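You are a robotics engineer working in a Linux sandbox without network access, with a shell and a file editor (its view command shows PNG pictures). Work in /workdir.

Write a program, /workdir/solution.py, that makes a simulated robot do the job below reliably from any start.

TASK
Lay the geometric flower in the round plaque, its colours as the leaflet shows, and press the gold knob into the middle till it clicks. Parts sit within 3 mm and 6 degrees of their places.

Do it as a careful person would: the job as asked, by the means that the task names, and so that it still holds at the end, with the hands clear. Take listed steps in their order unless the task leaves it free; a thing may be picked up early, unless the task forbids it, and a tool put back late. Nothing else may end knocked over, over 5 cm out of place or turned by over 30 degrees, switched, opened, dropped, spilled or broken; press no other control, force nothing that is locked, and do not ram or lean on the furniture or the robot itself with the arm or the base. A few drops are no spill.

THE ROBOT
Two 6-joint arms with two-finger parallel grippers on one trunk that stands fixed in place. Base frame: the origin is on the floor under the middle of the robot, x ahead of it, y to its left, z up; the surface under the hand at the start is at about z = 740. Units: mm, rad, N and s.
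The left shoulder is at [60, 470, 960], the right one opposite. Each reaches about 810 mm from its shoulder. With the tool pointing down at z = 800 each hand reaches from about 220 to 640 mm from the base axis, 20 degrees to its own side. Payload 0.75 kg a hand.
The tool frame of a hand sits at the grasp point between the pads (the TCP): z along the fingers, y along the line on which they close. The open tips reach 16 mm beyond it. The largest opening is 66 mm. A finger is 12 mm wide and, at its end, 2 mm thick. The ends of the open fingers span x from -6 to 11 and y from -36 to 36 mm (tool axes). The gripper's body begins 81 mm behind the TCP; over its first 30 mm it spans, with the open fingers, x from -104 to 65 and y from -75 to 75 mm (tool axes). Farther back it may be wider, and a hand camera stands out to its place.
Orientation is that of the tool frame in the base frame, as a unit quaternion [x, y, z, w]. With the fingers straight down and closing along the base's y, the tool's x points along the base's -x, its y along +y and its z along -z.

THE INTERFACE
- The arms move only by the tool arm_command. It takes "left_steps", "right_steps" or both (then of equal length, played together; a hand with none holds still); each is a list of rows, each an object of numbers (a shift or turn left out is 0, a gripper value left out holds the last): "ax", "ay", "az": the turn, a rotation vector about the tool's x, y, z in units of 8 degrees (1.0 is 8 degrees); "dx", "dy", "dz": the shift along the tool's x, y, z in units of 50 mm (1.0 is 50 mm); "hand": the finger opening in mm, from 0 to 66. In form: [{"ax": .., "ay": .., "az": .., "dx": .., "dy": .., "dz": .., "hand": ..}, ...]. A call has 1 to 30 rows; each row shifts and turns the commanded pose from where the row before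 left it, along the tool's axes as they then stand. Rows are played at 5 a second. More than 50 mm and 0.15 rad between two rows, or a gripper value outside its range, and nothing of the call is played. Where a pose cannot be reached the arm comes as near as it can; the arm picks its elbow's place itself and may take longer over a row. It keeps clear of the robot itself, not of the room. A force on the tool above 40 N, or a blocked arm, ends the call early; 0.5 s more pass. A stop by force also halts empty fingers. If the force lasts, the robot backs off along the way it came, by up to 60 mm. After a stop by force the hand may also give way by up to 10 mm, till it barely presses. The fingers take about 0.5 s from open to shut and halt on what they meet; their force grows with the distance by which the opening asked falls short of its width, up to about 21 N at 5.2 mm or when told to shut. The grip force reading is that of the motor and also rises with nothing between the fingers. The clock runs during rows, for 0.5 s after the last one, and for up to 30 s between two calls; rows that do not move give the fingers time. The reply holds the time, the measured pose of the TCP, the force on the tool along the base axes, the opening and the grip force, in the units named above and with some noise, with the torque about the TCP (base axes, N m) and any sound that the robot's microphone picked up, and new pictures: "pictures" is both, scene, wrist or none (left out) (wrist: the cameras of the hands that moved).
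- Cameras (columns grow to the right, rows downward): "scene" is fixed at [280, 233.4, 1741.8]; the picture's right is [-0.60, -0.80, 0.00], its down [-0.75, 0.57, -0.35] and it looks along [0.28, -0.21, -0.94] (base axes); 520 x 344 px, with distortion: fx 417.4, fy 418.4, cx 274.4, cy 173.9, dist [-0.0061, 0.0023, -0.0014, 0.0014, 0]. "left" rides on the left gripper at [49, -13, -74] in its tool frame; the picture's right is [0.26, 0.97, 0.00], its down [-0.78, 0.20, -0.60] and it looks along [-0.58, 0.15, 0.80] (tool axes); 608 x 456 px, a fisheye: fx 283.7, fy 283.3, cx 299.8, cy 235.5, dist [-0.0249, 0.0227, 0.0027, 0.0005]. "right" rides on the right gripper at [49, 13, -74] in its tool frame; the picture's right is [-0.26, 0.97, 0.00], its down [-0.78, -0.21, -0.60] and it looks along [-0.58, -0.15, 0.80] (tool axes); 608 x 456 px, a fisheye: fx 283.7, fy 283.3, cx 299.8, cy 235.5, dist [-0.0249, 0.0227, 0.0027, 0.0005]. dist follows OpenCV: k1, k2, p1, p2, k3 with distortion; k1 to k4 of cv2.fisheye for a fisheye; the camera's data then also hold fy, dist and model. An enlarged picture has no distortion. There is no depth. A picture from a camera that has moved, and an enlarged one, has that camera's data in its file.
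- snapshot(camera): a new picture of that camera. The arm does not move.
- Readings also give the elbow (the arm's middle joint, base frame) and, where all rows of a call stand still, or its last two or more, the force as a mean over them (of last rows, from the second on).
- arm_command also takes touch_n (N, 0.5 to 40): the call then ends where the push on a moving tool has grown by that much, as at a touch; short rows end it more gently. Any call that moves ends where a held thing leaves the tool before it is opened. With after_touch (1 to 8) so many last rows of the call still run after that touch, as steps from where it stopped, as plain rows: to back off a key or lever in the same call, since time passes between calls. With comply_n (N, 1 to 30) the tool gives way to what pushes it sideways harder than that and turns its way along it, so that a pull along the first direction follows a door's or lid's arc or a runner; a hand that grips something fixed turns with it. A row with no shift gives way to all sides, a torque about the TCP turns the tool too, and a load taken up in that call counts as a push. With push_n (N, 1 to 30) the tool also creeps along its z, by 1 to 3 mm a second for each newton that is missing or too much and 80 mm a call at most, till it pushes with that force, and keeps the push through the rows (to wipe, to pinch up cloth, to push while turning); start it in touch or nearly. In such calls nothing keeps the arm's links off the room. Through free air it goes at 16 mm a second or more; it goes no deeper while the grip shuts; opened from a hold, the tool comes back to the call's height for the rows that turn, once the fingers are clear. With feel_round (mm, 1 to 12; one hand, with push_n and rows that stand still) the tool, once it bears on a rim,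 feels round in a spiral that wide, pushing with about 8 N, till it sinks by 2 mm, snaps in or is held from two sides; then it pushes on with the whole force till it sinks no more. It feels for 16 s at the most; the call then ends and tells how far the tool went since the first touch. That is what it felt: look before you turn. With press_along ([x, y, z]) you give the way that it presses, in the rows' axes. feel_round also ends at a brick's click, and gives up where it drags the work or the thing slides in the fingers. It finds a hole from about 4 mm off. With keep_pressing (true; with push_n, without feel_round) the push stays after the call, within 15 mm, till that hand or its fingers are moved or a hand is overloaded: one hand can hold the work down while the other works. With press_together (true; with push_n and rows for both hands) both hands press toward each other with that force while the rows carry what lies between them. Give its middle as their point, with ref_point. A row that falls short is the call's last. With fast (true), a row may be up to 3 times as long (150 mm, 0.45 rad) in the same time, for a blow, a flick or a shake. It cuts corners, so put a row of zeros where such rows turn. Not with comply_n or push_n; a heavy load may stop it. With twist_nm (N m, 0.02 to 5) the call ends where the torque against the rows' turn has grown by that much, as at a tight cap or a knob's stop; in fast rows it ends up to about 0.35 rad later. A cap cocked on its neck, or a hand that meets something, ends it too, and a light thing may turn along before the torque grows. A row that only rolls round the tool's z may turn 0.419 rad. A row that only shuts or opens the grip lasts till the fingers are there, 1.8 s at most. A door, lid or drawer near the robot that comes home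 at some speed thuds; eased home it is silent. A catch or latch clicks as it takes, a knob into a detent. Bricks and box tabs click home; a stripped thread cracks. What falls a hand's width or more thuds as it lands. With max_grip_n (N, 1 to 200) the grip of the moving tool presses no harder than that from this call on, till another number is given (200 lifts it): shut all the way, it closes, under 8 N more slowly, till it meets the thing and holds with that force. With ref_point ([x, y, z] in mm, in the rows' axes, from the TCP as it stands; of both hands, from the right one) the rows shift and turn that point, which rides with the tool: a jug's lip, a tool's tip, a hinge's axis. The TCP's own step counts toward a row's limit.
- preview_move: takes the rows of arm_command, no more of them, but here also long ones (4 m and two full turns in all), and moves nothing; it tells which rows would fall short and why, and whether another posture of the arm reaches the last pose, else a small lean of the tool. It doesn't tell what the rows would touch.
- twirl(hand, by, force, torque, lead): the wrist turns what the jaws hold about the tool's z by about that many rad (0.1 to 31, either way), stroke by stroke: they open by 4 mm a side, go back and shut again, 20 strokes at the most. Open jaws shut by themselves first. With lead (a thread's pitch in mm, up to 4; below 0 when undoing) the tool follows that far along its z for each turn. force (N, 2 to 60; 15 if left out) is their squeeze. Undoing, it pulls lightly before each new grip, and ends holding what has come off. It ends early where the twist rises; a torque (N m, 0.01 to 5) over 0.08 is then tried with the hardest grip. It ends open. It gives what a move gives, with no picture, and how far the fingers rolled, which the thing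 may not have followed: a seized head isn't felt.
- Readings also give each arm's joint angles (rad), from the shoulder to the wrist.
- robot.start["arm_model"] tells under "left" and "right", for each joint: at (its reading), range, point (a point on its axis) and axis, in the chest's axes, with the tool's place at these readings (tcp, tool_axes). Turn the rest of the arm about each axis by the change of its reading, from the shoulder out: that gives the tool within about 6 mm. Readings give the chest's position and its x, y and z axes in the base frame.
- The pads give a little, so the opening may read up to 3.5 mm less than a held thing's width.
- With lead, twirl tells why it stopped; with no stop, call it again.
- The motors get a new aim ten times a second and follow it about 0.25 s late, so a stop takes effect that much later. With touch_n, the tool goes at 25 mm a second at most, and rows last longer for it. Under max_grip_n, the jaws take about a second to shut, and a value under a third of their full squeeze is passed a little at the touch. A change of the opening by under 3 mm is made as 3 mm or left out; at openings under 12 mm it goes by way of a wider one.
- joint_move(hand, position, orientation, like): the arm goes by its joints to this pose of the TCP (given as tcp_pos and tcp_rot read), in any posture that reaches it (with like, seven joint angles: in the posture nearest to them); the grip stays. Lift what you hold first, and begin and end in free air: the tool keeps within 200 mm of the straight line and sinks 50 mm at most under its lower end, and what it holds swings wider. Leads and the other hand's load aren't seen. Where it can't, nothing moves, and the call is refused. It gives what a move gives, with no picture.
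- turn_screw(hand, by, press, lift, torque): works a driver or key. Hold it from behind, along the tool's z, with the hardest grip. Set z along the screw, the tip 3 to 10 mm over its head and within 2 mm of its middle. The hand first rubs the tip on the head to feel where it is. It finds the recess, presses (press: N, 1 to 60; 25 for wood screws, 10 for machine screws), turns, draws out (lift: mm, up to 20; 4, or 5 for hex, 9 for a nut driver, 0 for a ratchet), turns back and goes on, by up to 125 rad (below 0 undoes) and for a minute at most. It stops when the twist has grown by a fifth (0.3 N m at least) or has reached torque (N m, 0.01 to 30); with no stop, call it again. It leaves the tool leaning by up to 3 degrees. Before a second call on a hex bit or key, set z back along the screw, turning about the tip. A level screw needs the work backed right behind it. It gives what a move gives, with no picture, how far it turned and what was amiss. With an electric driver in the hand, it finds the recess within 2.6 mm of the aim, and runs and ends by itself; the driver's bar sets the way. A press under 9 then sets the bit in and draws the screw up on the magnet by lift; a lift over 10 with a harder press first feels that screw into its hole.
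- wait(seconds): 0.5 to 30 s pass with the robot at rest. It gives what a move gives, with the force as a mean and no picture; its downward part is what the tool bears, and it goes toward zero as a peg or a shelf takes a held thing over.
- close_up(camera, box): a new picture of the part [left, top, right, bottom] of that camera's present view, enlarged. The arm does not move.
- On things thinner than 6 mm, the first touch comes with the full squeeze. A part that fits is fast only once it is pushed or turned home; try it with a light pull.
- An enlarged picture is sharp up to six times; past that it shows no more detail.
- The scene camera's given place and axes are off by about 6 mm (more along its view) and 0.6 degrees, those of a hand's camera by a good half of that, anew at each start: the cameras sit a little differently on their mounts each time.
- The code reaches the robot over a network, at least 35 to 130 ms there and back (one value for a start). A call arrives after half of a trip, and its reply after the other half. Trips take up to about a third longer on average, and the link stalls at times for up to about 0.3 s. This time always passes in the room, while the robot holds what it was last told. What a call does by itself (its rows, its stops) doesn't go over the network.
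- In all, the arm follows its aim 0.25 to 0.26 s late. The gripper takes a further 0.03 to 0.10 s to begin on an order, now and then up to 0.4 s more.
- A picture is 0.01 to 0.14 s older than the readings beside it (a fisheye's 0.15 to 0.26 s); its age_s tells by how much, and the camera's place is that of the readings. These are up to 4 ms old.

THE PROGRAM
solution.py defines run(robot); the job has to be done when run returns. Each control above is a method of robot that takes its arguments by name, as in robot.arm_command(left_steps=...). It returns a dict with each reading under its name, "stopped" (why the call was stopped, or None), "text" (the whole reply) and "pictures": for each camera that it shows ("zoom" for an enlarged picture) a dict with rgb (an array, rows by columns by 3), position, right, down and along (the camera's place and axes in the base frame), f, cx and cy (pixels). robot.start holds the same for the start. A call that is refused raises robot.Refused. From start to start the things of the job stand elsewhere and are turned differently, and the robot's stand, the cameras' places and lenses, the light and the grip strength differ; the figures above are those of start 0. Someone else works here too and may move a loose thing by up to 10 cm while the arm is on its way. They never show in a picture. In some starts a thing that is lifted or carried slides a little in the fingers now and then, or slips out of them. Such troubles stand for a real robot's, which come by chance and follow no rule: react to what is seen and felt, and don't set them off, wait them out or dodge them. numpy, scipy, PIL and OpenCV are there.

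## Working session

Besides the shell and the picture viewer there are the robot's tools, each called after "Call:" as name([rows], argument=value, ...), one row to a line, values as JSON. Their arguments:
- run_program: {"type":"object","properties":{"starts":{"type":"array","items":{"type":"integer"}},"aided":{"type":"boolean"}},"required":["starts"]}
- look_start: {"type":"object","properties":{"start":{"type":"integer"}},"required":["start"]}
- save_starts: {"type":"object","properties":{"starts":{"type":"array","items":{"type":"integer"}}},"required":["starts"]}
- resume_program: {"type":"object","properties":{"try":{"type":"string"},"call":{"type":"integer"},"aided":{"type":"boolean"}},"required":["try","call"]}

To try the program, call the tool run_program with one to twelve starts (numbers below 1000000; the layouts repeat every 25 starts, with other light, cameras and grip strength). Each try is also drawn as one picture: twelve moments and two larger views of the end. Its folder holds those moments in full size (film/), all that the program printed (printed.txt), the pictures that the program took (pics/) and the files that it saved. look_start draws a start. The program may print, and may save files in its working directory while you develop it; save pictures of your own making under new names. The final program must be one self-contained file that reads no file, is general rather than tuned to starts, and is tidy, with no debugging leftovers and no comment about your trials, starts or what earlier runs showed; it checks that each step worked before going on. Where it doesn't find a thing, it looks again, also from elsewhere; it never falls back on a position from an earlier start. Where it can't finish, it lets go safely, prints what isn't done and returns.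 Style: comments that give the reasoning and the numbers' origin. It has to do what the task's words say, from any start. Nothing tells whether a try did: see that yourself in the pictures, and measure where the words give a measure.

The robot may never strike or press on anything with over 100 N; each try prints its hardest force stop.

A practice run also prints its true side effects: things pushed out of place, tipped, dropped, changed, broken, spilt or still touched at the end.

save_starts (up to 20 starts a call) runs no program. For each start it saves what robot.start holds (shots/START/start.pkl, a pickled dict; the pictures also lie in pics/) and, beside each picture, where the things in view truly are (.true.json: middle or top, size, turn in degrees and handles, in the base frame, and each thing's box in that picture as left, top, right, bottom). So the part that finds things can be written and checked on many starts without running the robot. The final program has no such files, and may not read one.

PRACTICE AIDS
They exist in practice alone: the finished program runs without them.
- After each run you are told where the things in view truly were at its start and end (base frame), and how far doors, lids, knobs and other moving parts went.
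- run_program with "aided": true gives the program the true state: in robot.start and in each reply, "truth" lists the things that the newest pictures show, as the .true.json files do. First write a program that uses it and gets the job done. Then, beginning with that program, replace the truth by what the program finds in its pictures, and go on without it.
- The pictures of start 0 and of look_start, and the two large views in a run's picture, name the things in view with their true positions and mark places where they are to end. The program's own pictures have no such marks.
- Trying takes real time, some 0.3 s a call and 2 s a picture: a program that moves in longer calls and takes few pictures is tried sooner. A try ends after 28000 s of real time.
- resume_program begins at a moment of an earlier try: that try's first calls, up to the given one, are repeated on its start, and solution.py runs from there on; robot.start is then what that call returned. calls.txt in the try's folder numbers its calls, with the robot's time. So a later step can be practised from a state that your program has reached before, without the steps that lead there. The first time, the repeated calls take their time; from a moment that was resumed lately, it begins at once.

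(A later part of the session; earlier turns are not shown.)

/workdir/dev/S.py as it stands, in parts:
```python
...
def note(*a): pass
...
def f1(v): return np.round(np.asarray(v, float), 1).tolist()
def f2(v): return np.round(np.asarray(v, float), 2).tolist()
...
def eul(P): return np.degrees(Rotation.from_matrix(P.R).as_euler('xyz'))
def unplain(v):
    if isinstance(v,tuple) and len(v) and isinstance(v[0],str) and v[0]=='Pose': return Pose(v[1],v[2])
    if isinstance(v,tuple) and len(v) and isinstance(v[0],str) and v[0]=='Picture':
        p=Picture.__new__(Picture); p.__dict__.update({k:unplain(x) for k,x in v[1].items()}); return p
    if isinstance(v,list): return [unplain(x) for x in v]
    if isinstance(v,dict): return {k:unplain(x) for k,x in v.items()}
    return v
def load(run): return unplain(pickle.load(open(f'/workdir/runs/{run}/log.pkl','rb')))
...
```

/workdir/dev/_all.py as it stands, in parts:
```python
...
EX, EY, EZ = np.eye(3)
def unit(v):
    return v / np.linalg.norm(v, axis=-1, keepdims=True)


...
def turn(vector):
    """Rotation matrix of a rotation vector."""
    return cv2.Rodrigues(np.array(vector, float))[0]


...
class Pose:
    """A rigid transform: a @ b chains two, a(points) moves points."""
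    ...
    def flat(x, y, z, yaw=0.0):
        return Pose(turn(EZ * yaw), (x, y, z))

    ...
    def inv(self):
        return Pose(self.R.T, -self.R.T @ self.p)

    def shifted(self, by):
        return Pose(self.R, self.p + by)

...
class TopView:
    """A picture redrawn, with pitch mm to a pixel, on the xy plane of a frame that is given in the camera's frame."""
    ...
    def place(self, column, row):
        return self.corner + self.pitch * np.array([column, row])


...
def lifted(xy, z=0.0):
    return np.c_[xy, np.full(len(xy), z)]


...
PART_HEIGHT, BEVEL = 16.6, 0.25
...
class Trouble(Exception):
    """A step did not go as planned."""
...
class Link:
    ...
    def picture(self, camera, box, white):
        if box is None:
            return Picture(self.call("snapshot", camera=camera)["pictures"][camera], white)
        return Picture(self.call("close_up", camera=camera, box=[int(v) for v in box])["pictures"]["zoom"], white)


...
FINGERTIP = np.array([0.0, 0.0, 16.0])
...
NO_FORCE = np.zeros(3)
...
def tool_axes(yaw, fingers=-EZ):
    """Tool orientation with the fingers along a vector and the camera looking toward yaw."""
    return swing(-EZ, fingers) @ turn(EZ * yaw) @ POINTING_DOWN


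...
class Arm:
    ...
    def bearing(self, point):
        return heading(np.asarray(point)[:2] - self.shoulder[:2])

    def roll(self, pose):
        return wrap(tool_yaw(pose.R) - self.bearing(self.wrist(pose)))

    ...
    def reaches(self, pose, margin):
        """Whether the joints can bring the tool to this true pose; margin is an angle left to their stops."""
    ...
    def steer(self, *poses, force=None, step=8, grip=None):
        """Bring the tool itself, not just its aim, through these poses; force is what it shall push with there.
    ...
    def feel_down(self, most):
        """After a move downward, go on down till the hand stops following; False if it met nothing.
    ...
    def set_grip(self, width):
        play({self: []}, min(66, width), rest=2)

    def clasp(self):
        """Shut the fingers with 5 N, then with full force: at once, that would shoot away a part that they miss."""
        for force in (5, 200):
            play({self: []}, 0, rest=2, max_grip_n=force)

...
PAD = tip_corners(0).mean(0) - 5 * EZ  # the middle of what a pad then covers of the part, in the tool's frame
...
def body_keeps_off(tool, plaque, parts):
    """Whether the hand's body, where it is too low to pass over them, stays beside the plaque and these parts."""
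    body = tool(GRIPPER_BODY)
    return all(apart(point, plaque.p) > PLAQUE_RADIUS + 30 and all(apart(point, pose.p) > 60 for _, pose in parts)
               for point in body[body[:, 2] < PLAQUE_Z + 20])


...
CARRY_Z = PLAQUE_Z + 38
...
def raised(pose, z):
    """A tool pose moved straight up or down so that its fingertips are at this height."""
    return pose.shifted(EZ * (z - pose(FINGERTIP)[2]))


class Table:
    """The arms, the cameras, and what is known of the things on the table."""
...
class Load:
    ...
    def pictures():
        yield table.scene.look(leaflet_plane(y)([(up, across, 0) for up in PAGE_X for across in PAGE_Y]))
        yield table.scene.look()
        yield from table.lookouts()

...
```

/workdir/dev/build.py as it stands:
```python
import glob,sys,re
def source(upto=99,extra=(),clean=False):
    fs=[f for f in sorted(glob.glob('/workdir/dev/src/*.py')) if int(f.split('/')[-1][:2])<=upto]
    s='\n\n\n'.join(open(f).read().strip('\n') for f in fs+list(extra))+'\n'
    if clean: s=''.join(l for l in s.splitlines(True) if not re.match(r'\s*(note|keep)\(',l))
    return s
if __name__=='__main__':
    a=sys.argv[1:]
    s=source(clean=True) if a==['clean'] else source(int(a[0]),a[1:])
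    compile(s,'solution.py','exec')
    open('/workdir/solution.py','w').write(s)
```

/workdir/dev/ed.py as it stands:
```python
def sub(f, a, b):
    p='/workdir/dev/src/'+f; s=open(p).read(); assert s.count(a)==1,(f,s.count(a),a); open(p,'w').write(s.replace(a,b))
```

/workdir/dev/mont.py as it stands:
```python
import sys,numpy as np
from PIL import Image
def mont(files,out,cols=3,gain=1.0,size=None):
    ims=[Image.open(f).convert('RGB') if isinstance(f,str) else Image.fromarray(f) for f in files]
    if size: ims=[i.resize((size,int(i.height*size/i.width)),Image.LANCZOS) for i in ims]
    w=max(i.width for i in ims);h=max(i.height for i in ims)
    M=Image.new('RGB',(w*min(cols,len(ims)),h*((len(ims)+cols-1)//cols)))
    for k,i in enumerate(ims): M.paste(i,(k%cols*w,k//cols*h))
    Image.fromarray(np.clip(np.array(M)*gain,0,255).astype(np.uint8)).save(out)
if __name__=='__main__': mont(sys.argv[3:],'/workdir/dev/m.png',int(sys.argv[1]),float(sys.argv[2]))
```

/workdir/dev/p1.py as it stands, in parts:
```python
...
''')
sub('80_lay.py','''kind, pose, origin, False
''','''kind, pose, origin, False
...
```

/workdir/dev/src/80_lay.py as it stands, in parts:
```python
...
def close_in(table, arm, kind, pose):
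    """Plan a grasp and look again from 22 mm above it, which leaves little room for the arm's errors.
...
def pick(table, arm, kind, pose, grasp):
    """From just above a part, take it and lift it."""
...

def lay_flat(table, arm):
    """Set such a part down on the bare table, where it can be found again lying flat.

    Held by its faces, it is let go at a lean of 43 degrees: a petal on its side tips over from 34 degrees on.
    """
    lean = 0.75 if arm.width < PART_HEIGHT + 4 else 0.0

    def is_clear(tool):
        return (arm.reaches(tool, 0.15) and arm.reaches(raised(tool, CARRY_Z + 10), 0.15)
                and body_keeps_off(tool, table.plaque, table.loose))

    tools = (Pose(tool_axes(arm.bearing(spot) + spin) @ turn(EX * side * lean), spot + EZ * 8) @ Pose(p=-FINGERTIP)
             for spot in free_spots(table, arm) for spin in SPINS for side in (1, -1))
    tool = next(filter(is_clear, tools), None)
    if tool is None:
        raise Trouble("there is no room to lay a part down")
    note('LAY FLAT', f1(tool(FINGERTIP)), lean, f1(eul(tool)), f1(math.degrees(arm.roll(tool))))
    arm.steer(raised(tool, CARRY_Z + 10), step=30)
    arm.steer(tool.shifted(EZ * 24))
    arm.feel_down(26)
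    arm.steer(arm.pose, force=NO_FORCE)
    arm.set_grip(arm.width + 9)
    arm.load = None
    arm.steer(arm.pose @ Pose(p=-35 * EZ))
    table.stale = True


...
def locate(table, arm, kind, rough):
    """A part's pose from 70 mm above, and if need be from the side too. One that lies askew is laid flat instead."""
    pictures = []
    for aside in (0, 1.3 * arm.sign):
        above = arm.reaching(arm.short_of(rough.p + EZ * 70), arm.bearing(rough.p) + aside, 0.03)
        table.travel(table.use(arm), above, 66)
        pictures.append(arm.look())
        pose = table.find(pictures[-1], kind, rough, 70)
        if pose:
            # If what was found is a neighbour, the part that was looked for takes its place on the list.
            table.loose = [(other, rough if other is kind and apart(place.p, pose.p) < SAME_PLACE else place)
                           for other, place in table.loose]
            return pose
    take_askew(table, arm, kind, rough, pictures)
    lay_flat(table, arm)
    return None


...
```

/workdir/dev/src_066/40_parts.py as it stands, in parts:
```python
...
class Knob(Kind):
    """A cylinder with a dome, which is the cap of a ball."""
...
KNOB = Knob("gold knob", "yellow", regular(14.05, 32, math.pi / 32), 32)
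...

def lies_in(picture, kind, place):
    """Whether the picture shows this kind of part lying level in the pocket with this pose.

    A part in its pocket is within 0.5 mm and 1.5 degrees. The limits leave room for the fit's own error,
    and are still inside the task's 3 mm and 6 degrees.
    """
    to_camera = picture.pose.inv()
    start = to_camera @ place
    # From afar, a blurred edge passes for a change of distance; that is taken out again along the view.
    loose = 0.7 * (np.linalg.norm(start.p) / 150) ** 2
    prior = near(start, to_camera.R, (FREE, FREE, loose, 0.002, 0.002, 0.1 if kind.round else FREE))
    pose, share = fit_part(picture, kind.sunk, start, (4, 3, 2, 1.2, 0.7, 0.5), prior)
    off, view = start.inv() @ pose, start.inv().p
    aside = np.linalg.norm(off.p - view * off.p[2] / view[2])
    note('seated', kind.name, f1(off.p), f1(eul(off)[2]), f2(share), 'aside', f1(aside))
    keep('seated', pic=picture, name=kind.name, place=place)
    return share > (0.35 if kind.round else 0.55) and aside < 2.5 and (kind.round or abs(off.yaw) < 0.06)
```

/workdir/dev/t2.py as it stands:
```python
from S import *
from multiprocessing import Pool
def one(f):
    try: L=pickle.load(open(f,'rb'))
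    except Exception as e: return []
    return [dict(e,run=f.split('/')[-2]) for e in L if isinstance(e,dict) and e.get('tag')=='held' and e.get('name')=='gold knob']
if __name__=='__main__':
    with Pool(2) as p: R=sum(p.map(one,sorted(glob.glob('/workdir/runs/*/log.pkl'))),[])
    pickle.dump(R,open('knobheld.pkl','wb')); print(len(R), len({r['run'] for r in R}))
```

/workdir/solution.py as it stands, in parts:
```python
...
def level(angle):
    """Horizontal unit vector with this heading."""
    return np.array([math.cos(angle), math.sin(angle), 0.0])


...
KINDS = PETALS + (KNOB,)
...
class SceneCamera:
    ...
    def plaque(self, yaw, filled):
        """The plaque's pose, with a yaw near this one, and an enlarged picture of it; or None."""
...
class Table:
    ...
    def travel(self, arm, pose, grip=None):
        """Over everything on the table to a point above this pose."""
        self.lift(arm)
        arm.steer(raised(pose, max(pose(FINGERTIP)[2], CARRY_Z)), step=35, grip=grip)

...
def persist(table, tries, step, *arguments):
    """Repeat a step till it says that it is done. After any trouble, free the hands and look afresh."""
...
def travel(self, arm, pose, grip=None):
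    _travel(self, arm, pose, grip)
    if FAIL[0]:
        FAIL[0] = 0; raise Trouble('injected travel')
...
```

View /workdir/dev/m.png

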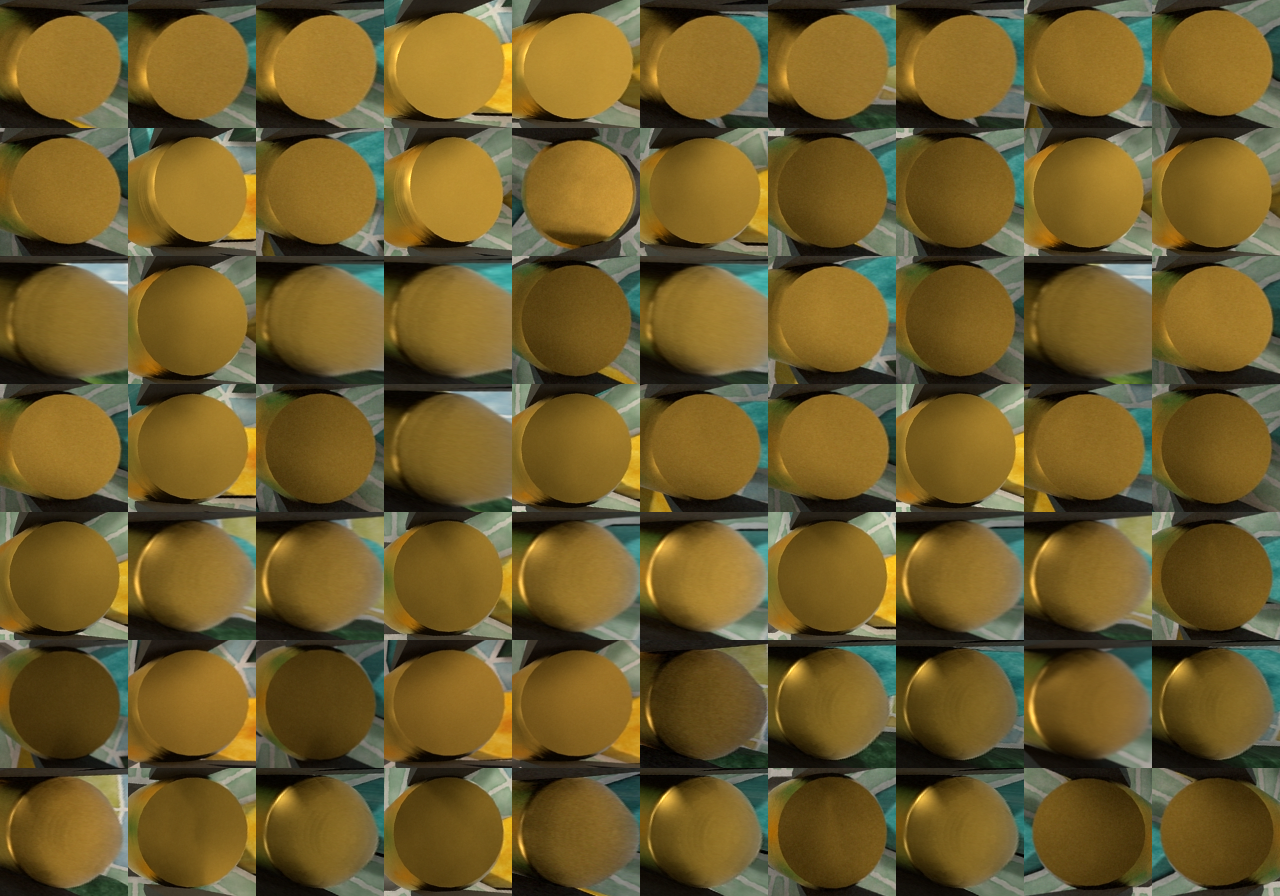

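```bash
cd /workdir/dev; sed "s/=='held'/=='find'/; s/knobheld/knobfind/" t2.py > t2b.py; python3 t2b.py
cat > t4.py <<'E'
from S import *
R=unplain(pickle.load(open('knobfind.pkl','rb')))
def shade(picture,pose,r):
    view=TopView(picture,picture.pose.inv()@pose@Pose(p=EZ*PART_HEIGHT),(-16,16),(-16,16),0.25)
    m=np.linalg.norm(view.xy,axis=2)<r
    face=np.log(cv2.GaussianBlur(view.rgb[...,0],(0,0),2)+5)[m]
    A=np.c_[view.xy[m],np.ones(m.sum())]
    res=face-A@np.linalg.lstsq(A,face,rcond=None)[0]
    return res.std(), np.median(abs(res)), face.std(), view.rgb.astype(np.uint8)
out=[]
for e in R:
    if e.get('best') is None: continue
    pose=e['best']
    eye=pose.inv()(e['pic'].pose.p)-EZ*PART_HEIGHT
    ang=math.degrees(math.acos(unit(eye)[2]))
    a=shade(e['pic'],pose,10); b=shade(e['pic'],pose,11.5)
    out.append((a[0],a[1],b[0],b[1],e['run'],e['n'],e['share'],ang,np.linalg.norm(eye),a[3]))
out.sort(key=lambda o:o[0]); print(len(out))
for o in out[:80]: print(np.round(o[:4],3).tolist(),*o[4:6],round(o[6],2),round(o[7]),round(o[8]))
mont([o[-1] for o in out[:80]],'m.png',10,1.5)
E
python3 t4.py
```

```text
435 140
406
[0.003, 0.002, 0.003, 0.002] 029_start19 848 0.68 37 139
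[0.003, 0.002, 0.003, 0.002] 075_start176 783 0.68 42 136
[0.003, 0.002, 0.003, 0.002] 029_start19 940 0.68 42 136
[0.003, 0.002, 0.004, 0.002] 029_start19 943 0.58 43 111
[0.003, 0.002, 0.004, 0.002] 029_start19 887 0.68 34 121
[0.004, 0.003, 0.004, 0.003] 029_start19 1015 0.7 40 140
[0.004, 0.003, 0.005, 0.003] 029_start19 1018 0.65 39 115
[0.004, 0.003, 0.005, 0.003] 075_start176 786 0.83 36 113
[0.005, 0.003, 0.01, 0.004] 075_start176 944 0.59 14 138
[0.005, 0.003, 0.011, 0.005] 075_start176 1059 0.58 13 137
[0.005, 0.003, 0.009, 0.004] 029_start19 787 0.58 15 139
[0.006, 0.004, 0.009, 0.006] 029_start19 747 0.77 45 119
[0.006, 0.004, 0.02, 0.009] 075_start176 921 0.62 11 136
[0.006, 0.004, 0.008, 0.006] 029_start19 725 0.84 41 121
[0.006, 0.004, 0.007, 0.004] 029_start10 1019 0.67 39 135
[0.007, 0.004, 0.008, 0.005] 075_start176 749 0.83 32 121
[0.007, 0.004, 0.012, 0.005] 029_start10 827 0.62 50 123
[0.007, 0.004, 0.007, 0.004] 029_start10 883 0.66 34 137
[0.007, 0.005, 0.01, 0.005] 029_start10 643 0.65 47 138
[0.007, 0.005, 0.007, 0.005] 029_start10 971 0.77 45 114
[0.007, 0.005, 0.008, 0.006] 029_start19 690 0.87 37 114
[0.007, 0.005, 0.009, 0.006] 029_start10 698 0.8 35 121
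[0.007, 0.005, 0.008, 0.005] 029_start10 845 0.7 33 135
[0.008, 0.005, 0.009, 0.006] 029_start10 1085 0.68 43 124
[0.008, 0.006, 0.014, 0.007] 075_start176 746 0.55 14 144
[0.008, 0.006, 0.018, 0.009] 075_start176 1062 0.58 20 108
[0.009, 0.006, 0.011, 0.008] 029_start10 792 0.81 31 119
[0.009, 0.006, 0.014, 0.007] 029_start10 646 0.67 52 113
[0.009, 0.006, 0.011, 0.007] 029_start10 1022 0.61 41 116
[0.01, 0.007, 0.016, 0.009] 029_start19 687 0.58 15 138
[0.01, 0.007, 0.016, 0.008] 029_start10 741 0.7 16 117
[0.01, 0.007, 0.012, 0.008] 029_start19 790 0.7 32 116
[0.011, 0.005, 0.036, 0.016] 075_start176 966 0.64 19 134
[0.011, 0.007, 0.026, 0.012] 029_start10 738 0.6 16 134
[0.012, 0.008, 0.012, 0.009] 029_start10 611 0.71 35 116
[0.012, 0.008, 0.022, 0.01] 029_start19 884 0.56 15 130
[0.012, 0.009, 0.021, 0.012] 029_start10 608 0.62 8 138
[0.012, 0.008, 0.03, 0.014] 029_start10 695 0.58 7 141
[0.012, 0.009, 0.016, 0.009] 029_start10 757 0.6 13 137
[0.013, 0.009, 0.016, 0.01] 029_start10 789 0.59 12 138
[0.013, 0.009, 0.018, 0.011] 050_start89 439 0.63 59 111
[0.013, 0.008, 0.014, 0.009] 020_start10 757 0.9 34 115
[0.014, 0.011, 0.028, 0.014] 029_start10 968 0.64 9 138
[0.014, 0.007, 0.027, 0.011] 075_start176 1113 0.58 18 123
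[0.015, 0.01, 0.02, 0.012] 054_start114 456 0.62 60 110
[0.016, 0.012, 0.022, 0.013] 075_start176 1117 0.63 17 116
[0.017, 0.012, 0.022, 0.014] 026_start14 443 0.62 58 111
[0.02, 0.015, 0.023, 0.016] 033_start64 462 0.64 59 108
[0.022, 0.015, 0.023, 0.014] 026_start14 439 0.62 51 125
[0.022, 0.015, 0.022, 0.013] 050_start89 435 0.65 49 135
[0.023, 0.017, 0.024, 0.017] 033_start64 458 0.64 50 124
[0.023, 0.018, 0.028, 0.022] 029_start10 886 0.62 42 116
[0.023, 0.016, 0.031, 0.023] 029_start19 851 0.68 16 109
[0.024, 0.016, 0.027, 0.018] 054_start114 452 0.62 53 130
[0.025, 0.018, 0.026, 0.02] 029_start19 1095 0.77 10 124
[0.025, 0.015, 0.031, 0.018] 028_start19 561 0.62 55 116
[0.026, 0.015, 0.035, 0.021] 050_start83 611 0.86 56 177
[0.026, 0.008, 0.035, 0.013] 029_start19 744 0.63 19 120
[0.026, 0.015, 0.037, 0.02] 050_start83 669 0.84 55 175
[0.027, 0.017, 0.038, 0.023] 050_start83 756 0.87 56 179
[0.027, 0.023, 0.032, 0.026] 029_start10 848 0.65 39 114
[0.028, 0.024, 0.033, 0.027] 057_start124 727 0.64 61 123
[0.028, 0.016, 0.038, 0.022] 050_start83 785 0.89 56 176
[0.028, 0.021, 0.044, 0.028] 029_start10 1082 0.58 19 124
[0.028, 0.01, 0.057, 0.028] 020_start10 707 0.77 9 115
[0.028, 0.023, 0.034, 0.028] 057_start124 723 0.59 57 136
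[0.029, 0.018, 0.039, 0.022] 050_start83 592 0.82 56 176
[0.029, 0.02, 0.037, 0.028] 029_start19 981 0.81 7 125
[0.029, 0.019, 0.04, 0.023] 050_start83 814 0.9 56 178
[0.029, 0.016, 0.04, 0.021] 050_start83 698 0.85 55 178
[0.029, 0.023, 0.036, 0.029] 048_start74 490 0.67 61 115
[0.03, 0.022, 0.04, 0.028] 020_start10 479 0.73 52 118
[0.03, 0.019, 0.039, 0.025] 050_start83 727 0.9 56 174
[0.03, 0.023, 0.035, 0.026] 065_start124 582 0.81 59 120
[0.031, 0.013, 0.041, 0.025] 029_start19 978 0.62 21 124
[0.032, 0.025, 0.039, 0.028] 053_start99 456 0.65 39 146
[0.033, 0.023, 0.036, 0.027] 065_start124 579 0.63 40 156
[0.034, 0.018, 0.039, 0.022] 048_start79 453 0.7 50 113
[0.034, 0.026, 0.04, 0.031] 053_start99 459 0.58 59 115
[0.034, 0.025, 0.036, 0.024] 045_start69 458 0.62 55 118
```

View /workdir/dev/m.png

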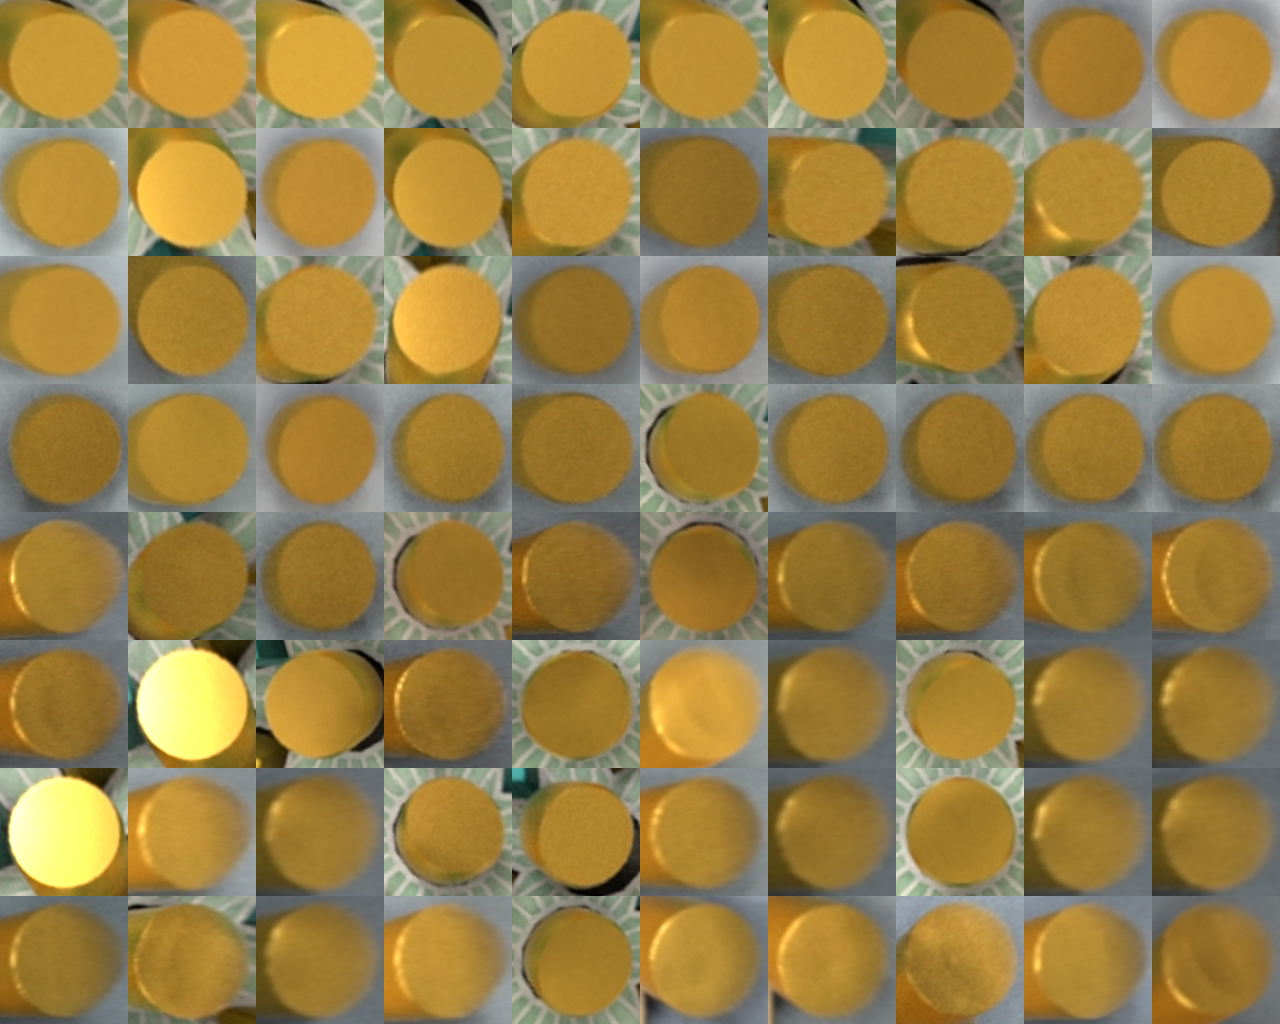

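```bash
cd /workdir/dev; cat >> t4.py <<'E'
print('----')
F=('075_start176','029_start19','029_start10','020_start10')
for lo,hi in((0,15),(15,25),(25,32),(32,38),(38,45),(45,70)):
    d=[o for o in out if lo<=o[7]<hi and o[4] not in F]; f=[o for o in out if lo<=o[7]<hi and o[4] in F]
    print(lo,hi,'dome',len(d),[(round(float(o[0]),3),o[4][4:],o[5]) for o in d[:3]],'| mixed',[round(float(o[0]),3) for o in f])
E
python3 t4.py | sed -n '/----/,$p'; cd ../runs; for r in 020_start10 029_start10 029_start19; do echo == $r; grep -c INJECT $r/notes.txt; cat $r/printed.txt | cut -c1-100 | head -12; done
```

```text
----
0 15 dome 5 [(0.1, 'start8', 460), (0.124, 'start107', 729), (0.154, 'start4', 536)] | mixed [0.005, 0.005, 0.005, 0.006, 0.008, 0.01, 0.012, 0.012, 0.012, 0.012, 0.013, 0.014, 0.025, 0.028, 0.029, 0.035, 0.12, 0.139]
15 25 dome 55 [(0.096, 'start18', 526), (0.102, 'start8', 457), (0.106, 'start29', 560)] | mixed [0.008, 0.01, 0.011, 0.011, 0.014, 0.016, 0.023, 0.026, 0.028, 0.031, 0.035, 0.038, 0.038, 0.083, 0.098, 0.123, 0.128, 0.133, 0.143, 0.144]
25 32 dome 91 [(0.077, 'start59', 432), (0.077, 'start59', 581), (0.08, 'start58', 424)] | mixed [0.007, 0.009, 0.098, 0.105]
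32 38 dome 84 [(0.042, 'start53', 477), (0.046, 'start53', 481), (0.047, 'start3', 478)] | mixed [0.003, 0.003, 0.004, 0.007, 0.007, 0.007, 0.007, 0.01, 0.012, 0.013, 0.103, 0.157]
38 45 dome 42 [(0.032, 'start99', 456), (0.033, 'start124', 579), (0.035, 'start49', 480)] | mixed [0.003, 0.003, 0.003, 0.004, 0.004, 0.006, 0.006, 0.007, 0.008, 0.009, 0.023, 0.027, 0.091]
45 70 dome 56 [(0.013, 'start89', 439), (0.015, 'start114', 456), (0.017, 'start14', 443)] | mixed [0.006, 0.007, 0.007, 0.009, 0.03, 0.043]
== 020_start10
0
Looking again: a gold knob does not lie in its pocket
Looking again: a hand fell short of its way
Looking again: a gold knob does not lie in its pocket
Looking again: a gold knob is not where it was seen
Looking again: a gold knob is not where it was seen
Looking again: a gold knob is not where it was seen
Looking again: a gold knob is not where it was seen
Looking again: a finger came down on something beside a gold knob
Looking again: a gold knob does not lie in its pocket
Giving up: a gold knob does not lie in its pocket
Not laid: gold knob
The knob has not clicked.
== 029_start10
0
Looking again: test drop
Looking again: test drop
Looking again: test drop
Looking again: test drop
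Looking again: test drop
Looking again: test drop
Looking again: test drop
Looking again: a gold knob does not lie in its pocket
   STOPPED 745 stopped in row 1 (left hand): the held thing left the tool; the comman
Looking again: stopped in row 1 (left hand): the held thing left the tool; the commanded pose is now
Looking again: a gold knob is not where it was seen
Looking again: a gold knob does not lie in its pocket
== 029_start19
0
Looking again: test drop
Looking again: test drop
Looking again: test drop
Looking again: test drop
   STOPPED 444 stopped in row 9 (right hand): the held thing left the tool; the comma
Looking again: stopped in row 9 (right hand): the held thing left the tool; the commanded pose is no
Looking again: test drop
Looking again: test drop
Looking again: test drop
Looking again: a gold knob does not lie in its pocket
Looking again: a gold knob or something beside it is under a finger
Looking again: a gold knob does not lie in its pocket
```

```bash
cd /workdir/dev; cp -r src src_075; cat > e1.py <<'E'
from ed import sub
sub('40_parts.py', '''def lies_in(picture, kind, place):
''', '''def shows_foot(picture, pose):
    """Whether the knob at this pose has its flat foot up instead of its dome.

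    The dome mirrors the dark hand and the lamps. The foot mirrors one spot, so it is even but for a steady slope.
    Seen from above, their shades vary by about 10 % and under 4 %; both grow more even as the view slants.
    """
    face = picture.pose.inv() @ pose @ Pose(p=EZ * PART_HEIGHT)
    view = TopView(picture, face, (-12, 12), (-12, 12), 0.25)
    inside = np.linalg.norm(view.xy, axis=2) < 10
    shade = np.log(cv2.GaussianBlur(view.rgb[..., 0], (0, 0), 2) + 5)[inside]
    slope = lifted(view.xy[inside], 1.0)
    uneven = np.std(shade - slope @ np.linalg.lstsq(slope, shade, rcond=None)[0])
    note('FACE', f2(100 * uneven), f2(5.5 * unit(face.inv().p)[2] ** 4))
    return uneven < 0.055 * unit(face.inv().p)[2] ** 4


def lies_in(picture, kind, place):
''')
sub('80_lay.py', '''def lay_flat(table, arm):
    """Set such a part down on the bare table, where it can be found again lying flat.

    Held by its faces, it is let go at a lean of 43 degrees: a petal on its side tips over from 34 degrees on.
    """
    lean = 0.75 if arm.width < PART_HEIGHT + 4 else 0.0

    def is_clear(tool):
        return (arm.reaches(tool, 0.15) and arm.reaches(raised(tool, CARRY_Z + 10), 0.15)
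                and body_keeps_off(tool, table.plaque, table.loose))

    tools = (Pose(tool_axes(arm.bearing(spot) + spin) @ turn(EX * side * lean), spot + EZ * 8) @ Pose(p=-FINGERTIP)
             for spot in free_spots(table, arm) for spin in SPINS for side in (1, -1))
    tool = next(filter(is_clear, tools), None)
    if tool is None:
        raise Trouble("there is no room to lay a part down")
    note('LAY FLAT', f1(tool(FINGERTIP)), lean, f1(eul(tool)), f1(math.degrees(arm.roll(tool))))
    arm.steer(raised(tool, CARRY_Z + 10), step=30)
    arm.steer(tool.shifted(EZ * 24))
    arm.feel_down(26)
    arm.steer(arm.pose, force=NO_FORCE)
    arm.set_grip(arm.width + 9)
    arm.load = None
    arm.steer(arm.pose @ Pose(p=-35 * EZ))
    table.stale = True
''', '''def find_room(table, arm, leans, point, height):
    """Tool poses with all of these leans that keep a point of the tool at a height over one bare place."""
    for spot, spin in itertools.product(free_spots(table, arm), SPINS):
        upright = tool_axes(arm.bearing(spot) + spin)
        tools = [Pose(upright @ turn(lean), spot + EZ * height) @ Pose(p=-point) for lean in leans]
        if all(arm.reaches(tool, 0.15) and arm.reaches(raised(tool, CARRY_Z + 10), 0.15)
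               and body_keeps_off(tool, table.plaque, table.loose) for tool in tools):
            return tools
    raise Trouble("there is no room to lay a part down")


def set_down(table, arm, tool):
    """Feel down toward this pose with a part that may stand out of the fingers by any length, and let it go."""
    note('LAY FLAT', f1(tool(FINGERTIP)), f1(eul(tool)), f1(math.degrees(arm.roll(tool))))
    arm.steer(raised(tool, CARRY_Z + 10), step=30)
    arm.steer(tool.shifted(EZ * 24))
    arm.feel_down(26)
    arm.steer(arm.pose, force=NO_FORCE)
    arm.set_grip(arm.width + 9)
    arm.load, table.stale = None, True


def lay_flat(table, arm):
    """Set a part that lay askew on the bare table, where it can be found again lying flat.

    Held by its faces, it is let go at a lean of 43 degrees: a part on its side tips over from 34 degrees on.
    """
    lean = 0.75 * arm.sign if arm.width < PART_HEIGHT + Knob.DOME else 0.0
    set_down(table, arm, *find_room(table, arm, [EX * lean], FINGERTIP, 8))
    arm.steer(arm.pose @ Pose(p=-35 * EZ))


def turn_over(table, arm):
    """Stand the knob, held upside down, on its foot: two strokes of 84 degrees about the fingers' closing line.

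    By where its weight lies, it falls from its dome onto its side from 63 degrees on, and then onto its foot.
    """
    tools = find_room(table, arm, np.outer(np.linspace(-0.73, 0.73, 7), EY), PAD, Knob.DOME + PART_HEIGHT / 2)
    set_down(table, arm, min(tools, key=lambda tool: (tool @ arm.load.pose).tilt))
    start, end, up = tools[0], tools[-1], EZ * 10
    for _ in range(2):
        arm.steer(arm.pose.shifted(up), start.shifted(up), grip=50)
        arm.steer(start, step=4)
        note('stroke', f1(arm.pose.p - start.p), f1(arm.force))
        arm.clasp()
        note('width', arm.width)
        if abs(arm.width - KNOB.width) > 5:
            raise Trouble(f"a {KNOB.name} did not come between the fingers")
        arm.steer(start.shifted(up), end.shifted(up))
        arm.steer(end, force=NO_FORCE, step=4)
        note('stroke end', f1(arm.pose.p - end.p), f1(arm.force))
        arm.set_grip(50)
''')
sub('80_lay.py', '''    """A part's pose from 70 mm above, and if need be from the side too. One that lies askew is laid flat instead."""
''', '''    """A part's pose from 70 mm above, and if need be from the side too.

    One that has fallen askew or upside down is set right instead, and has to be looked for anew: None.
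    """
''')
sub('80_lay.py', '''        if pose:
            # If what was found''', '''        if pose and kind is KNOB and shows_foot(pictures[-1], pose):
            pick(table, arm, kind, *close_in(table, arm, kind, pose)[:2])
            turn_over(table, arm)
            return None
        if pose:
            # If what was found''')
E
python3 e1.py
cat > t5.py <<'E'
from S import *
import types
st=pickle.load(open('/workdir/shots/0/start.pkl','rb'))
robot=types.SimpleNamespace(start=st,Refused=Exception)
T=Table(robot); T.plaque=Pose.flat(363,-6,762,0.5); T.wood=np.zeros((0,2))
for arm in T.arms:
    sp=free_spots(T,arm); print(arm.side,len(sp))
    def ok(spot,leans,point,h):
        out=[]
        for spin in SPINS:
            up=tool_axes(arm.bearing(spot)+spin)
            tools=[Pose(up@turn(l),spot+EZ*h)@Pose(p=-point) for l in leans]
            if all(arm.reaches(t,0.15) and arm.reaches(raised(t,CARRY_Z+10),0.15) and body_keeps_off(t,T.plaque,[]) for t in tools): out.append(float(spin))
        return out
    for spot in sorted(sp,key=tuple)[::2]:
        print(spot[:2], 'stroke',ok(spot,np.outer(np.linspace(-.73,.73,7),EY),PAD,12.7),' +',len(ok(spot,[EX*.75],FINGERTIP,8)),' -',len(ok(spot,[-EX*.75],FINGERTIP,8)))
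E
python3 t5.py
```

```text
left 42
[280. 170.] stroke []  + 2  - 1
[280. 220.] stroke []  + 3  - 2
[305. 170.] stroke []  + 2  - 1
[305. 220.] stroke []  + 3  - 2
[305. 270.] stroke []  + 5  - 5
[330. 220.] stroke [1.5]  + 3  - 3
[330. 270.] stroke []  + 6  - 6
[355. 195.] stroke []  + 4  - 3
[355. 245.] stroke [1.5]  + 4  - 3
[355. 295.] stroke []  + 6  - 6
[355. 345.] stroke []  + 6  - 6
[380. 195.] stroke [-2.0]  + 4  - 2
[380. 245.] stroke [1.5]  + 4  - 3
[380. 295.] stroke [1.5]  + 6  - 6
[380. 345.] stroke []  + 6  - 6
[380. 395.] stroke []  + 6  - 6
[405. 195.] stroke []  + 3  - 1
[405. 245.] stroke [-2.0]  + 5  - 3
[405. 295.] stroke [1.5]  + 6  - 6
[405. 345.] stroke [-1.5, 1.5]  + 6  - 6
[405. 395.] stroke [-1.5, 1.5]  + 6  - 6
right 40
[ 280. -245.] stroke []  + 2  - 3
[ 280. -195.] stroke []  + 1  - 2
[ 305. -245.] stroke []  + 2  - 3
[ 305. -195.] stroke []  + 1  - 2
[ 330. -270.] stroke []  + 4  - 4
[ 330. -220.] stroke [-1.5]  + 2  - 3
[ 355. -370.] stroke []  + 6  - 6
[ 355. -320.] stroke []  + 6  - 6
[ 355. -270.] stroke [-1.5]  + 4  - 4
[ 355. -220.] stroke []  + 2  - 3
[ 380. -420.] stroke []  + 6  - 6
[ 380. -370.] stroke []  + 6  - 6
[ 380. -320.] stroke [-1.5, 1.5]  + 6  - 6
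[ 380. -270.] stroke [-1.5]  + 3  - 5
[ 380. -220.] stroke [2.0]  + 3  - 4
[ 405. -420.] stroke []  + 6  - 6
[ 405. -370.] stroke [-1.5, 1.5]  + 6  - 6
[ 405. -320.] stroke [-1.5, 1.5]  + 6  - 6
[ 405. -270.] stroke [-1.5, -2.0, 2.0]  + 4  - 5
[ 405. -220.] stroke []  + 1  - 3
```

```bash
cd /workdir/dev; sed -i 's/0\.15/0.08/g' t5.py; python3 t5.py | head -23; grep -n "SPINS" src/*.py
```

```text
left 42
[280. 170.] stroke []  + 3  - 2
[280. 220.] stroke []  + 3  - 3
[305. 170.] stroke []  + 3  - 2
[305. 220.] stroke []  + 4  - 4
[305. 270.] stroke [2.0]  + 5  - 7
[330. 220.] stroke [1.5]  + 4  - 4
[330. 270.] stroke [-1.5, 1.5, 2.0]  + 6  - 7
[355. 195.] stroke []  + 4  - 3
[355. 245.] stroke [1.5]  + 5  - 5
[355. 295.] stroke [-1.5, 1.5, -2.0, 2.0]  + 8  - 8
[355. 345.] stroke [-1.5, 1.5, -2.0, 2.0]  + 7  - 7
[380. 195.] stroke [1.0, -2.0]  + 4  - 3
[380. 245.] stroke [1.5, -2.0]  + 5  - 4
[380. 295.] stroke [1.5, -2.0, 2.0]  + 8  - 8
[380. 345.] stroke [-1.5, 1.5, -2.0, 2.0]  + 8  - 8
[380. 395.] stroke [-1.5, 1.5, -2.0, 2.0]  + 7  - 7
[405. 195.] stroke []  + 3  - 1
[405. 245.] stroke [-2.0]  + 6  - 4
[405. 295.] stroke [1.5, -2.0, 2.0]  + 8  - 8
[405. 345.] stroke [-1.5, 1.5, -2.0, 2.0]  + 8  - 8
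[405. 395.] stroke [-1.5, 1.5, -2.0, 2.0]  + 8  - 8
right 40
src/80_lay.py:149:SPINS = sorted(np.arange(-6, 7) * 0.5, key=abs)
src/80_lay.py:171:    spots, spins = free_spots(table, arm) if load.put_downs == 1 else [], [yaw + spin for spin in SPINS]
src/80_lay.py:214:    for spot, spin in itertools.product(free_spots(table, arm), SPINS):
```

```bash
cd /workdir/dev; python3 - <<'E'
from ed import sub
sub('80_lay.py','''        if all(arm.reaches(tool, 0.15) and arm.reaches(raised(tool, CARRY_Z + 10), 0.15)
''','''        if all(arm.reaches(tool, 0.1) and arm.reaches(raised(tool, CARRY_Z + 10), 0.1)
''')
E
cat > inj4.py <<'E'
SKIP = True; DROPS = [3]; FLIP = [1]; RNG = np.random.default_rng()
_lay_next = lay_next
def lay_next(table, kinds):
    return _lay_next(table, [k for k in kinds if k is KNOB or not SKIP])
def fill_in(table):
    table.stale = True
    persist(table, 30, lay_next, KINDS)
_insert = insert
def insert(table, arm, seat):
    if arm.load.kind is KNOB and FLIP[0]:
        FLIP[0] -= 1; note('INJECT flip'); turn_over(table, arm); raise Trouble('injected flip')
    if arm.load.kind is KNOB and DROPS[0]:
        DROPS[0] -= 1
        for _ in range(300):
            p = table.plaque.p + level(RNG.uniform(0, 6.3)) * RNG.uniform(10, 170)
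            tool = Pose(tool_axes(arm.bearing(p) + RNG.uniform(-1, 1)) @ turn(np.r_[RNG.normal(0, 0.3, 2), 0]), np.r_[p[:2], CARRY_Z + 16])
            if arm.reaches(tool, 0.08) and p[0] > 300:
                note('INJECT drop', f1(p)); table.travel(arm, tool); arm.set_grip(arm.width + 7); arm.load = None
                raise Trouble('injected drop')
    return _insert(table, arm, seat)
E
cat build.py; python3 - <<'E'
import build
open('/workdir/solution.py','w').write(build.source(99,['inj4.py','dbg.py']))
E
python3 -m py_compile ../solution.py
```

```text
import glob,sys,re
def source(upto=99,extra=(),clean=False):
    fs=[f for f in sorted(glob.glob('/workdir/dev/src/*.py')) if int(f.split('/')[-1][:2])<=upto]
    s='\n\n\n'.join(open(f).read().strip('\n') for f in fs+list(extra))+'\n'
    if clean: s=''.join(l for l in s.splitlines(True) if not re.match(r'\s*(note|keep)\(',l))
    return s
if __name__=='__main__':
    a=sys.argv[1:]
    s=source(clean=True) if a==['clean'] else source(int(a[0]),a[1:])
    compile(s,'solution.py','exec')
    open('/workdir/solution.py','w').write(s)
```

Call:
run_program(starts=[176,10,19,123])

```text
start 176: the program ran to its end; ended at 948 s after 577 calls; force stops 0; side effects: none; picture: runs/076_start176/film.png
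truly, at the start (base frame, mm): round plaque middle [508.0, -46.0, 751.0], turned -89.0 degrees; yellow petal middle [475.0, 295.0, 754.0], turned -152.0 degrees; teal petal middle [478.0, 205.0, 754.0], turned -5.0 degrees; yellow petal middle [638.0, 180.0, 754.0], turned -151.0 degrees; teal petal middle [478.0, 141.0, 754.0], turned 3.0 degrees; yellow petal middle [549.0, 199.0, 754.0], turned -42.0 degrees; teal petal middle [563.0, 284.0, 754.0], turned 147.0 degrees; blue petal middle [469.0, -250.0, 754.0], turned 26.0 degrees; green petal middle [441.0, -377.0, 753.0], turned 85.0 degrees; blue petal middle [594.0, -240.0, 754.0], turned -5.0 degrees; green petal middle [541.0, -398.0, 754.0], turned 44.0 degrees; blue petal middle [587.0, -307.0, 754.0], turned -108.0 degrees; green petal middle [674.0, -338.0, 754.0], turned -133.0 degrees; gold knob middle [639.0, 257.0, 756.0], turned -69.0 degrees; slim petal board middle [548.0, 205.0, 743.0], turned -90.0 degrees; wide petal board middle [557.0, -306.0, 743.0], turned -87.0 degrees
truly, at the end (base frame, mm): round plaque middle [502.0, -45.0, 751.0], turned -102.0 degrees; yellow petal middle [475.0, 295.0, 754.0], turned -152.0 degrees; teal petal middle [478.0, 205.0, 754.0], turned -5.0 degrees; yellow petal middle [638.0, 180.0, 754.0], turned -151.0 degrees; teal petal middle [478.0, 141.0, 754.0], turned 3.0 degrees; yellow petal middle [549.0, 199.0, 754.0], turned -42.0 degrees; teal petal middle [563.0, 284.0, 754.0], turned 147.0 degrees; blue petal middle [469.0, -250.0, 754.0], turned 26.0 degrees; green petal middle [441.0, -377.0, 753.0], turned 85.0 degrees; blue petal middle [594.0, -240.0, 754.0], turned -5.0 degrees; green petal middle [541.0, -398.0, 754.0], turned 44.0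 degrees; blue petal middle [587.0, -307.0, 754.0], turned -108.0 degrees; green petal middle [674.0, -338.0, 754.0], turned -133.0 degrees; gold knob middle [502.0, -45.0, 767.0], turned 32.0 degrees; wide petal board middle [557.0, -306.0, 743.0], turned -87.0 degrees
Looking again: injected flip
Looking again: injected drop
Looking again: a gold knob is not where it was seen
Looking again: injected drop
Looking again: injected drop
Looking again: a gold knob does not lie in its pocket
Not laid: yellow petal, yellow petal, yellow petal, teal petal, teal petal, teal petal, blue petal, blue petal, blue petal, green petal, green petal, green petal
calls 577 t 946.2

start 10: the program ran to its end; ended at 761 s after 494 calls; force stops 0; side effects: none; picture: runs/076_start10/film.png
truly, at the start (base frame, mm): round plaque middle [558.0, 45.0, 751.0], turned -93.0 degrees; yellow petal middle [477.0, 364.0, 754.0], turned 9.0 degrees; teal petal middle [478.0, 300.0, 754.0], turned -3.0 degrees; yellow petal middle [546.0, 363.0, 754.0], turned -100.0 degrees; teal petal middle [480.0, 236.0, 754.0], turned 5.0 degrees; yellow petal middle [626.0, 223.0, 754.0], turned 122.0 degrees; teal petal middle [564.0, 302.0, 754.0], turned 6.0 degrees; blue petal middle [503.0, -151.0, 754.0], turned 7.0 degrees; green petal middle [514.0, -284.0, 754.0], turned 175.0 degrees; blue petal middle [657.0, -173.0, 754.0], turned 111.0 degrees; green petal middle [436.0, -320.0, 753.0], turned -168.0 degrees; blue petal middle [629.0, -328.0, 752.0], turned 163.0 degrees; green petal middle [490.0, -207.0, 754.0], turned 170.0 degrees; gold knob middle [629.0, 314.0, 756.0], turned 175.0 degrees; wide petal board middle [548.0, -215.0, 743.0], turned -90.0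 degrees; slim petal board middle [548.0, 301.0, 743.0], turned -88.0 degrees
truly, at the end (base frame, mm): round plaque middle [552.0, 44.0, 751.0], turned -90.0 degrees; yellow petal middle [477.0, 364.0, 754.0], turned 9.0 degrees; teal petal middle [478.0, 300.0, 754.0], turned -3.0 degrees; yellow petal middle [546.0, 363.0, 754.0], turned -100.0 degrees; teal petal middle [480.0, 236.0, 754.0], turned 5.0 degrees; yellow petal middle [626.0, 223.0, 754.0], turned 122.0 degrees; teal petal middle [564.0, 302.0, 754.0], turned 6.0 degrees; blue petal middle [503.0, -151.0, 754.0], turned 7.0 degrees; green petal middle [514.0, -284.0, 754.0], turned 175.0 degrees; blue petal middle [657.0, -173.0, 754.0], turned 111.0 degrees; green petal middle [436.0, -320.0, 753.0], turned -168.0 degrees; blue petal middle [629.0, -328.0, 752.0], turned 163.0 degrees; green petal middle [490.0, -207.0, 754.0], turned 170.0 degrees; gold knob middle [552.0, 44.0, 767.0], turned 22.0 degrees; slim petal board middle [548.0, 301.0, 743.0], turned -88.0 degrees
Looking again: injected flip
Looking again: injected drop
Looking again: injected drop
Looking again: injected drop
Not laid: yellow petal, yellow petal, yellow petal, teal petal, teal petal, teal petal, blue petal, blue petal, blue petal, green petal, green petal, green petal
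calls 494 t 759.4

start 19: the program ran to its end; ended at 766 s after 507 calls; force stops 0; side effects: none; picture: runs/076_start19/film.png
truly, at the start (base frame, mm): round plaque middle [558.0, -5.0, 751.0], turned -90.0 degrees; yellow petal middle [472.0, 321.0, 754.0], turned 77.0 degrees; teal petal middle [478.0, 242.0, 754.0], turned 3.0 degrees; yellow petal middle [593.0, 325.0, 754.0], turned -35.0 degrees; teal petal middle [487.0, 179.0, 754.0], turned 11.0 degrees; yellow petal middle [551.0, 251.0, 754.0], turned -140.0 degrees; teal petal middle [648.0, 251.0, 754.0], turned -61.0 degrees; blue petal middle [485.0, -177.0, 754.0], turned 129.0 degrees; green petal middle [472.0, -279.0, 754.0], turned -126.0 degrees; blue petal middle [670.0, -256.0, 752.0], turned 104.0 degrees; green petal middle [473.0, -368.0, 754.0], turned 68.0 degrees; blue petal middle [589.0, -329.0, 754.0], turned 180.0 degrees; green petal middle [595.0, -225.0, 754.0], turned -51.0 degrees; gold knob middle [615.0, 151.0, 754.0], turned 20.0 degrees; slim petal board middle [548.0, 252.0, 743.0], turned -82.0 degrees; wide petal board middle [546.0, -266.0, 743.0], turned -88.0 degrees
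truly, at the end (base frame, mm): round plaque middle [548.0, -6.0, 751.0], turned -93.0 degrees; yellow petal middle [472.0, 322.0, 754.0], turned 77.0 degrees; teal petal middle [478.0, 243.0, 754.0], turned 3.0 degrees; yellow petal middle [593.0, 325.0, 754.0], turned -35.0 degrees; teal petal middle [487.0, 179.0, 754.0], turned 11.0 degrees; yellow petal middle [551.0, 252.0, 754.0], turned -140.0 degrees; teal petal middle [648.0, 251.0, 754.0], turned -61.0 degrees; blue petal middle [485.0, -177.0, 754.0], turned 129.0 degrees; green petal middle [472.0, -279.0, 754.0], turned -126.0 degrees; blue petal middle [670.0, -256.0, 752.0], turned 104.0 degrees; green petal middle [473.0, -368.0, 754.0], turned 68.0 degrees; blue petal middle [589.0, -329.0, 754.0], turned 180.0 degrees; green petal middle [595.0, -225.0, 754.0], turned -51.0 degrees; gold knob middle [548.0, -6.0, 767.0], turned -66.0 degrees; wide petal board middle [546.0, -266.0, 743.0], turned -88.0 degrees
Looking again: injected flip
Looking again: injected drop
Looking again: injected drop
Looking again: injected drop
Not laid: yellow petal, yellow petal, yellow petal, teal petal, teal petal, teal petal, blue petal, blue petal, blue petal, green petal, green petal, green petal
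calls 507 t 764.6

start 123: the program ran to its end; ended at 906 s after 588 calls; force stops 0; side effects: none; picture: runs/076_start123/film.png
truly, at the start (base frame, mm): round plaque middle [558.0, 45.0, 751.0], turned -90.0 degrees; yellow petal middle [381.0, 402.0, 748.0], turned 166.0 degrees; teal petal middle [478.0, 305.0, 754.0], turned -5.0 degrees; yellow petal middle [621.0, 359.0, 754.0], turned -7.0 degrees; teal petal middle [478.0, 241.0, 754.0], turned 3.0 degrees; yellow petal middle [511.0, 412.0, 753.0], turned 161.0 degrees; teal petal middle [578.0, 300.0, 754.0], turned 177.0 degrees; blue petal middle [498.0, -126.0, 754.0], turned 155.0 degrees; green petal middle [499.0, -213.0, 754.0], turned 177.0 degrees; blue petal middle [631.0, -156.0, 754.0], turned 0.0 degrees; green petal middle [502.0, -277.0, 754.0], turned 5.0 degrees; blue petal middle [674.0, -306.0, 752.0], turned 136.0 degrees; green petal middle [615.0, -218.0, 754.0], turned 173.0 degrees; gold knob middle [563.0, 198.0, 755.0], turned -171.0 degrees; slim petal board middle [548.0, 305.0, 743.0], turned -90.0 degrees
truly, at the end (base frame, mm): round plaque middle [544.0, 45.0, 751.0], turned -87.0 degrees; yellow petal middle [381.0, 402.0, 748.0], turned 166.0 degrees; teal petal middle [478.0, 306.0, 754.0], turned -5.0 degrees; yellow petal middle [621.0, 359.0, 754.0], turned -7.0 degrees; teal petal middle [478.0, 242.0, 754.0], turned 3.0 degrees; yellow petal middle [510.0, 412.0, 753.0], turned 161.0 degrees; teal petal middle [578.0, 301.0, 754.0], turned 177.0 degrees; blue petal middle [498.0, -126.0, 754.0], turned 155.0 degrees; green petal middle [499.0, -213.0, 754.0], turned 177.0 degrees; blue petal middle [631.0, -156.0, 754.0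], turned 0.0 degrees; green petal middle [502.0, -277.0, 754.0], turned 5.0 degrees; blue petal middle [674.0, -306.0, 752.0], turned 136.0 degrees; green petal middle [615.0, -218.0, 754.0], turned 173.0 degrees; gold knob middle [544.0, 45.0, 767.0], turned 104.0 degrees
Looking again: injected flip
Looking again: there is no room to lay a part down
Looking again: there is no room to lay a part down
Looking again: injected drop
Looking again: injected drop
Looking again: injected drop
Not laid: yellow petal, yellow petal, yellow petal, teal petal, teal petal, teal petal, blue petal, blue petal, blue petal, green petal, green petal, green petal
calls 588 t 905.3
```

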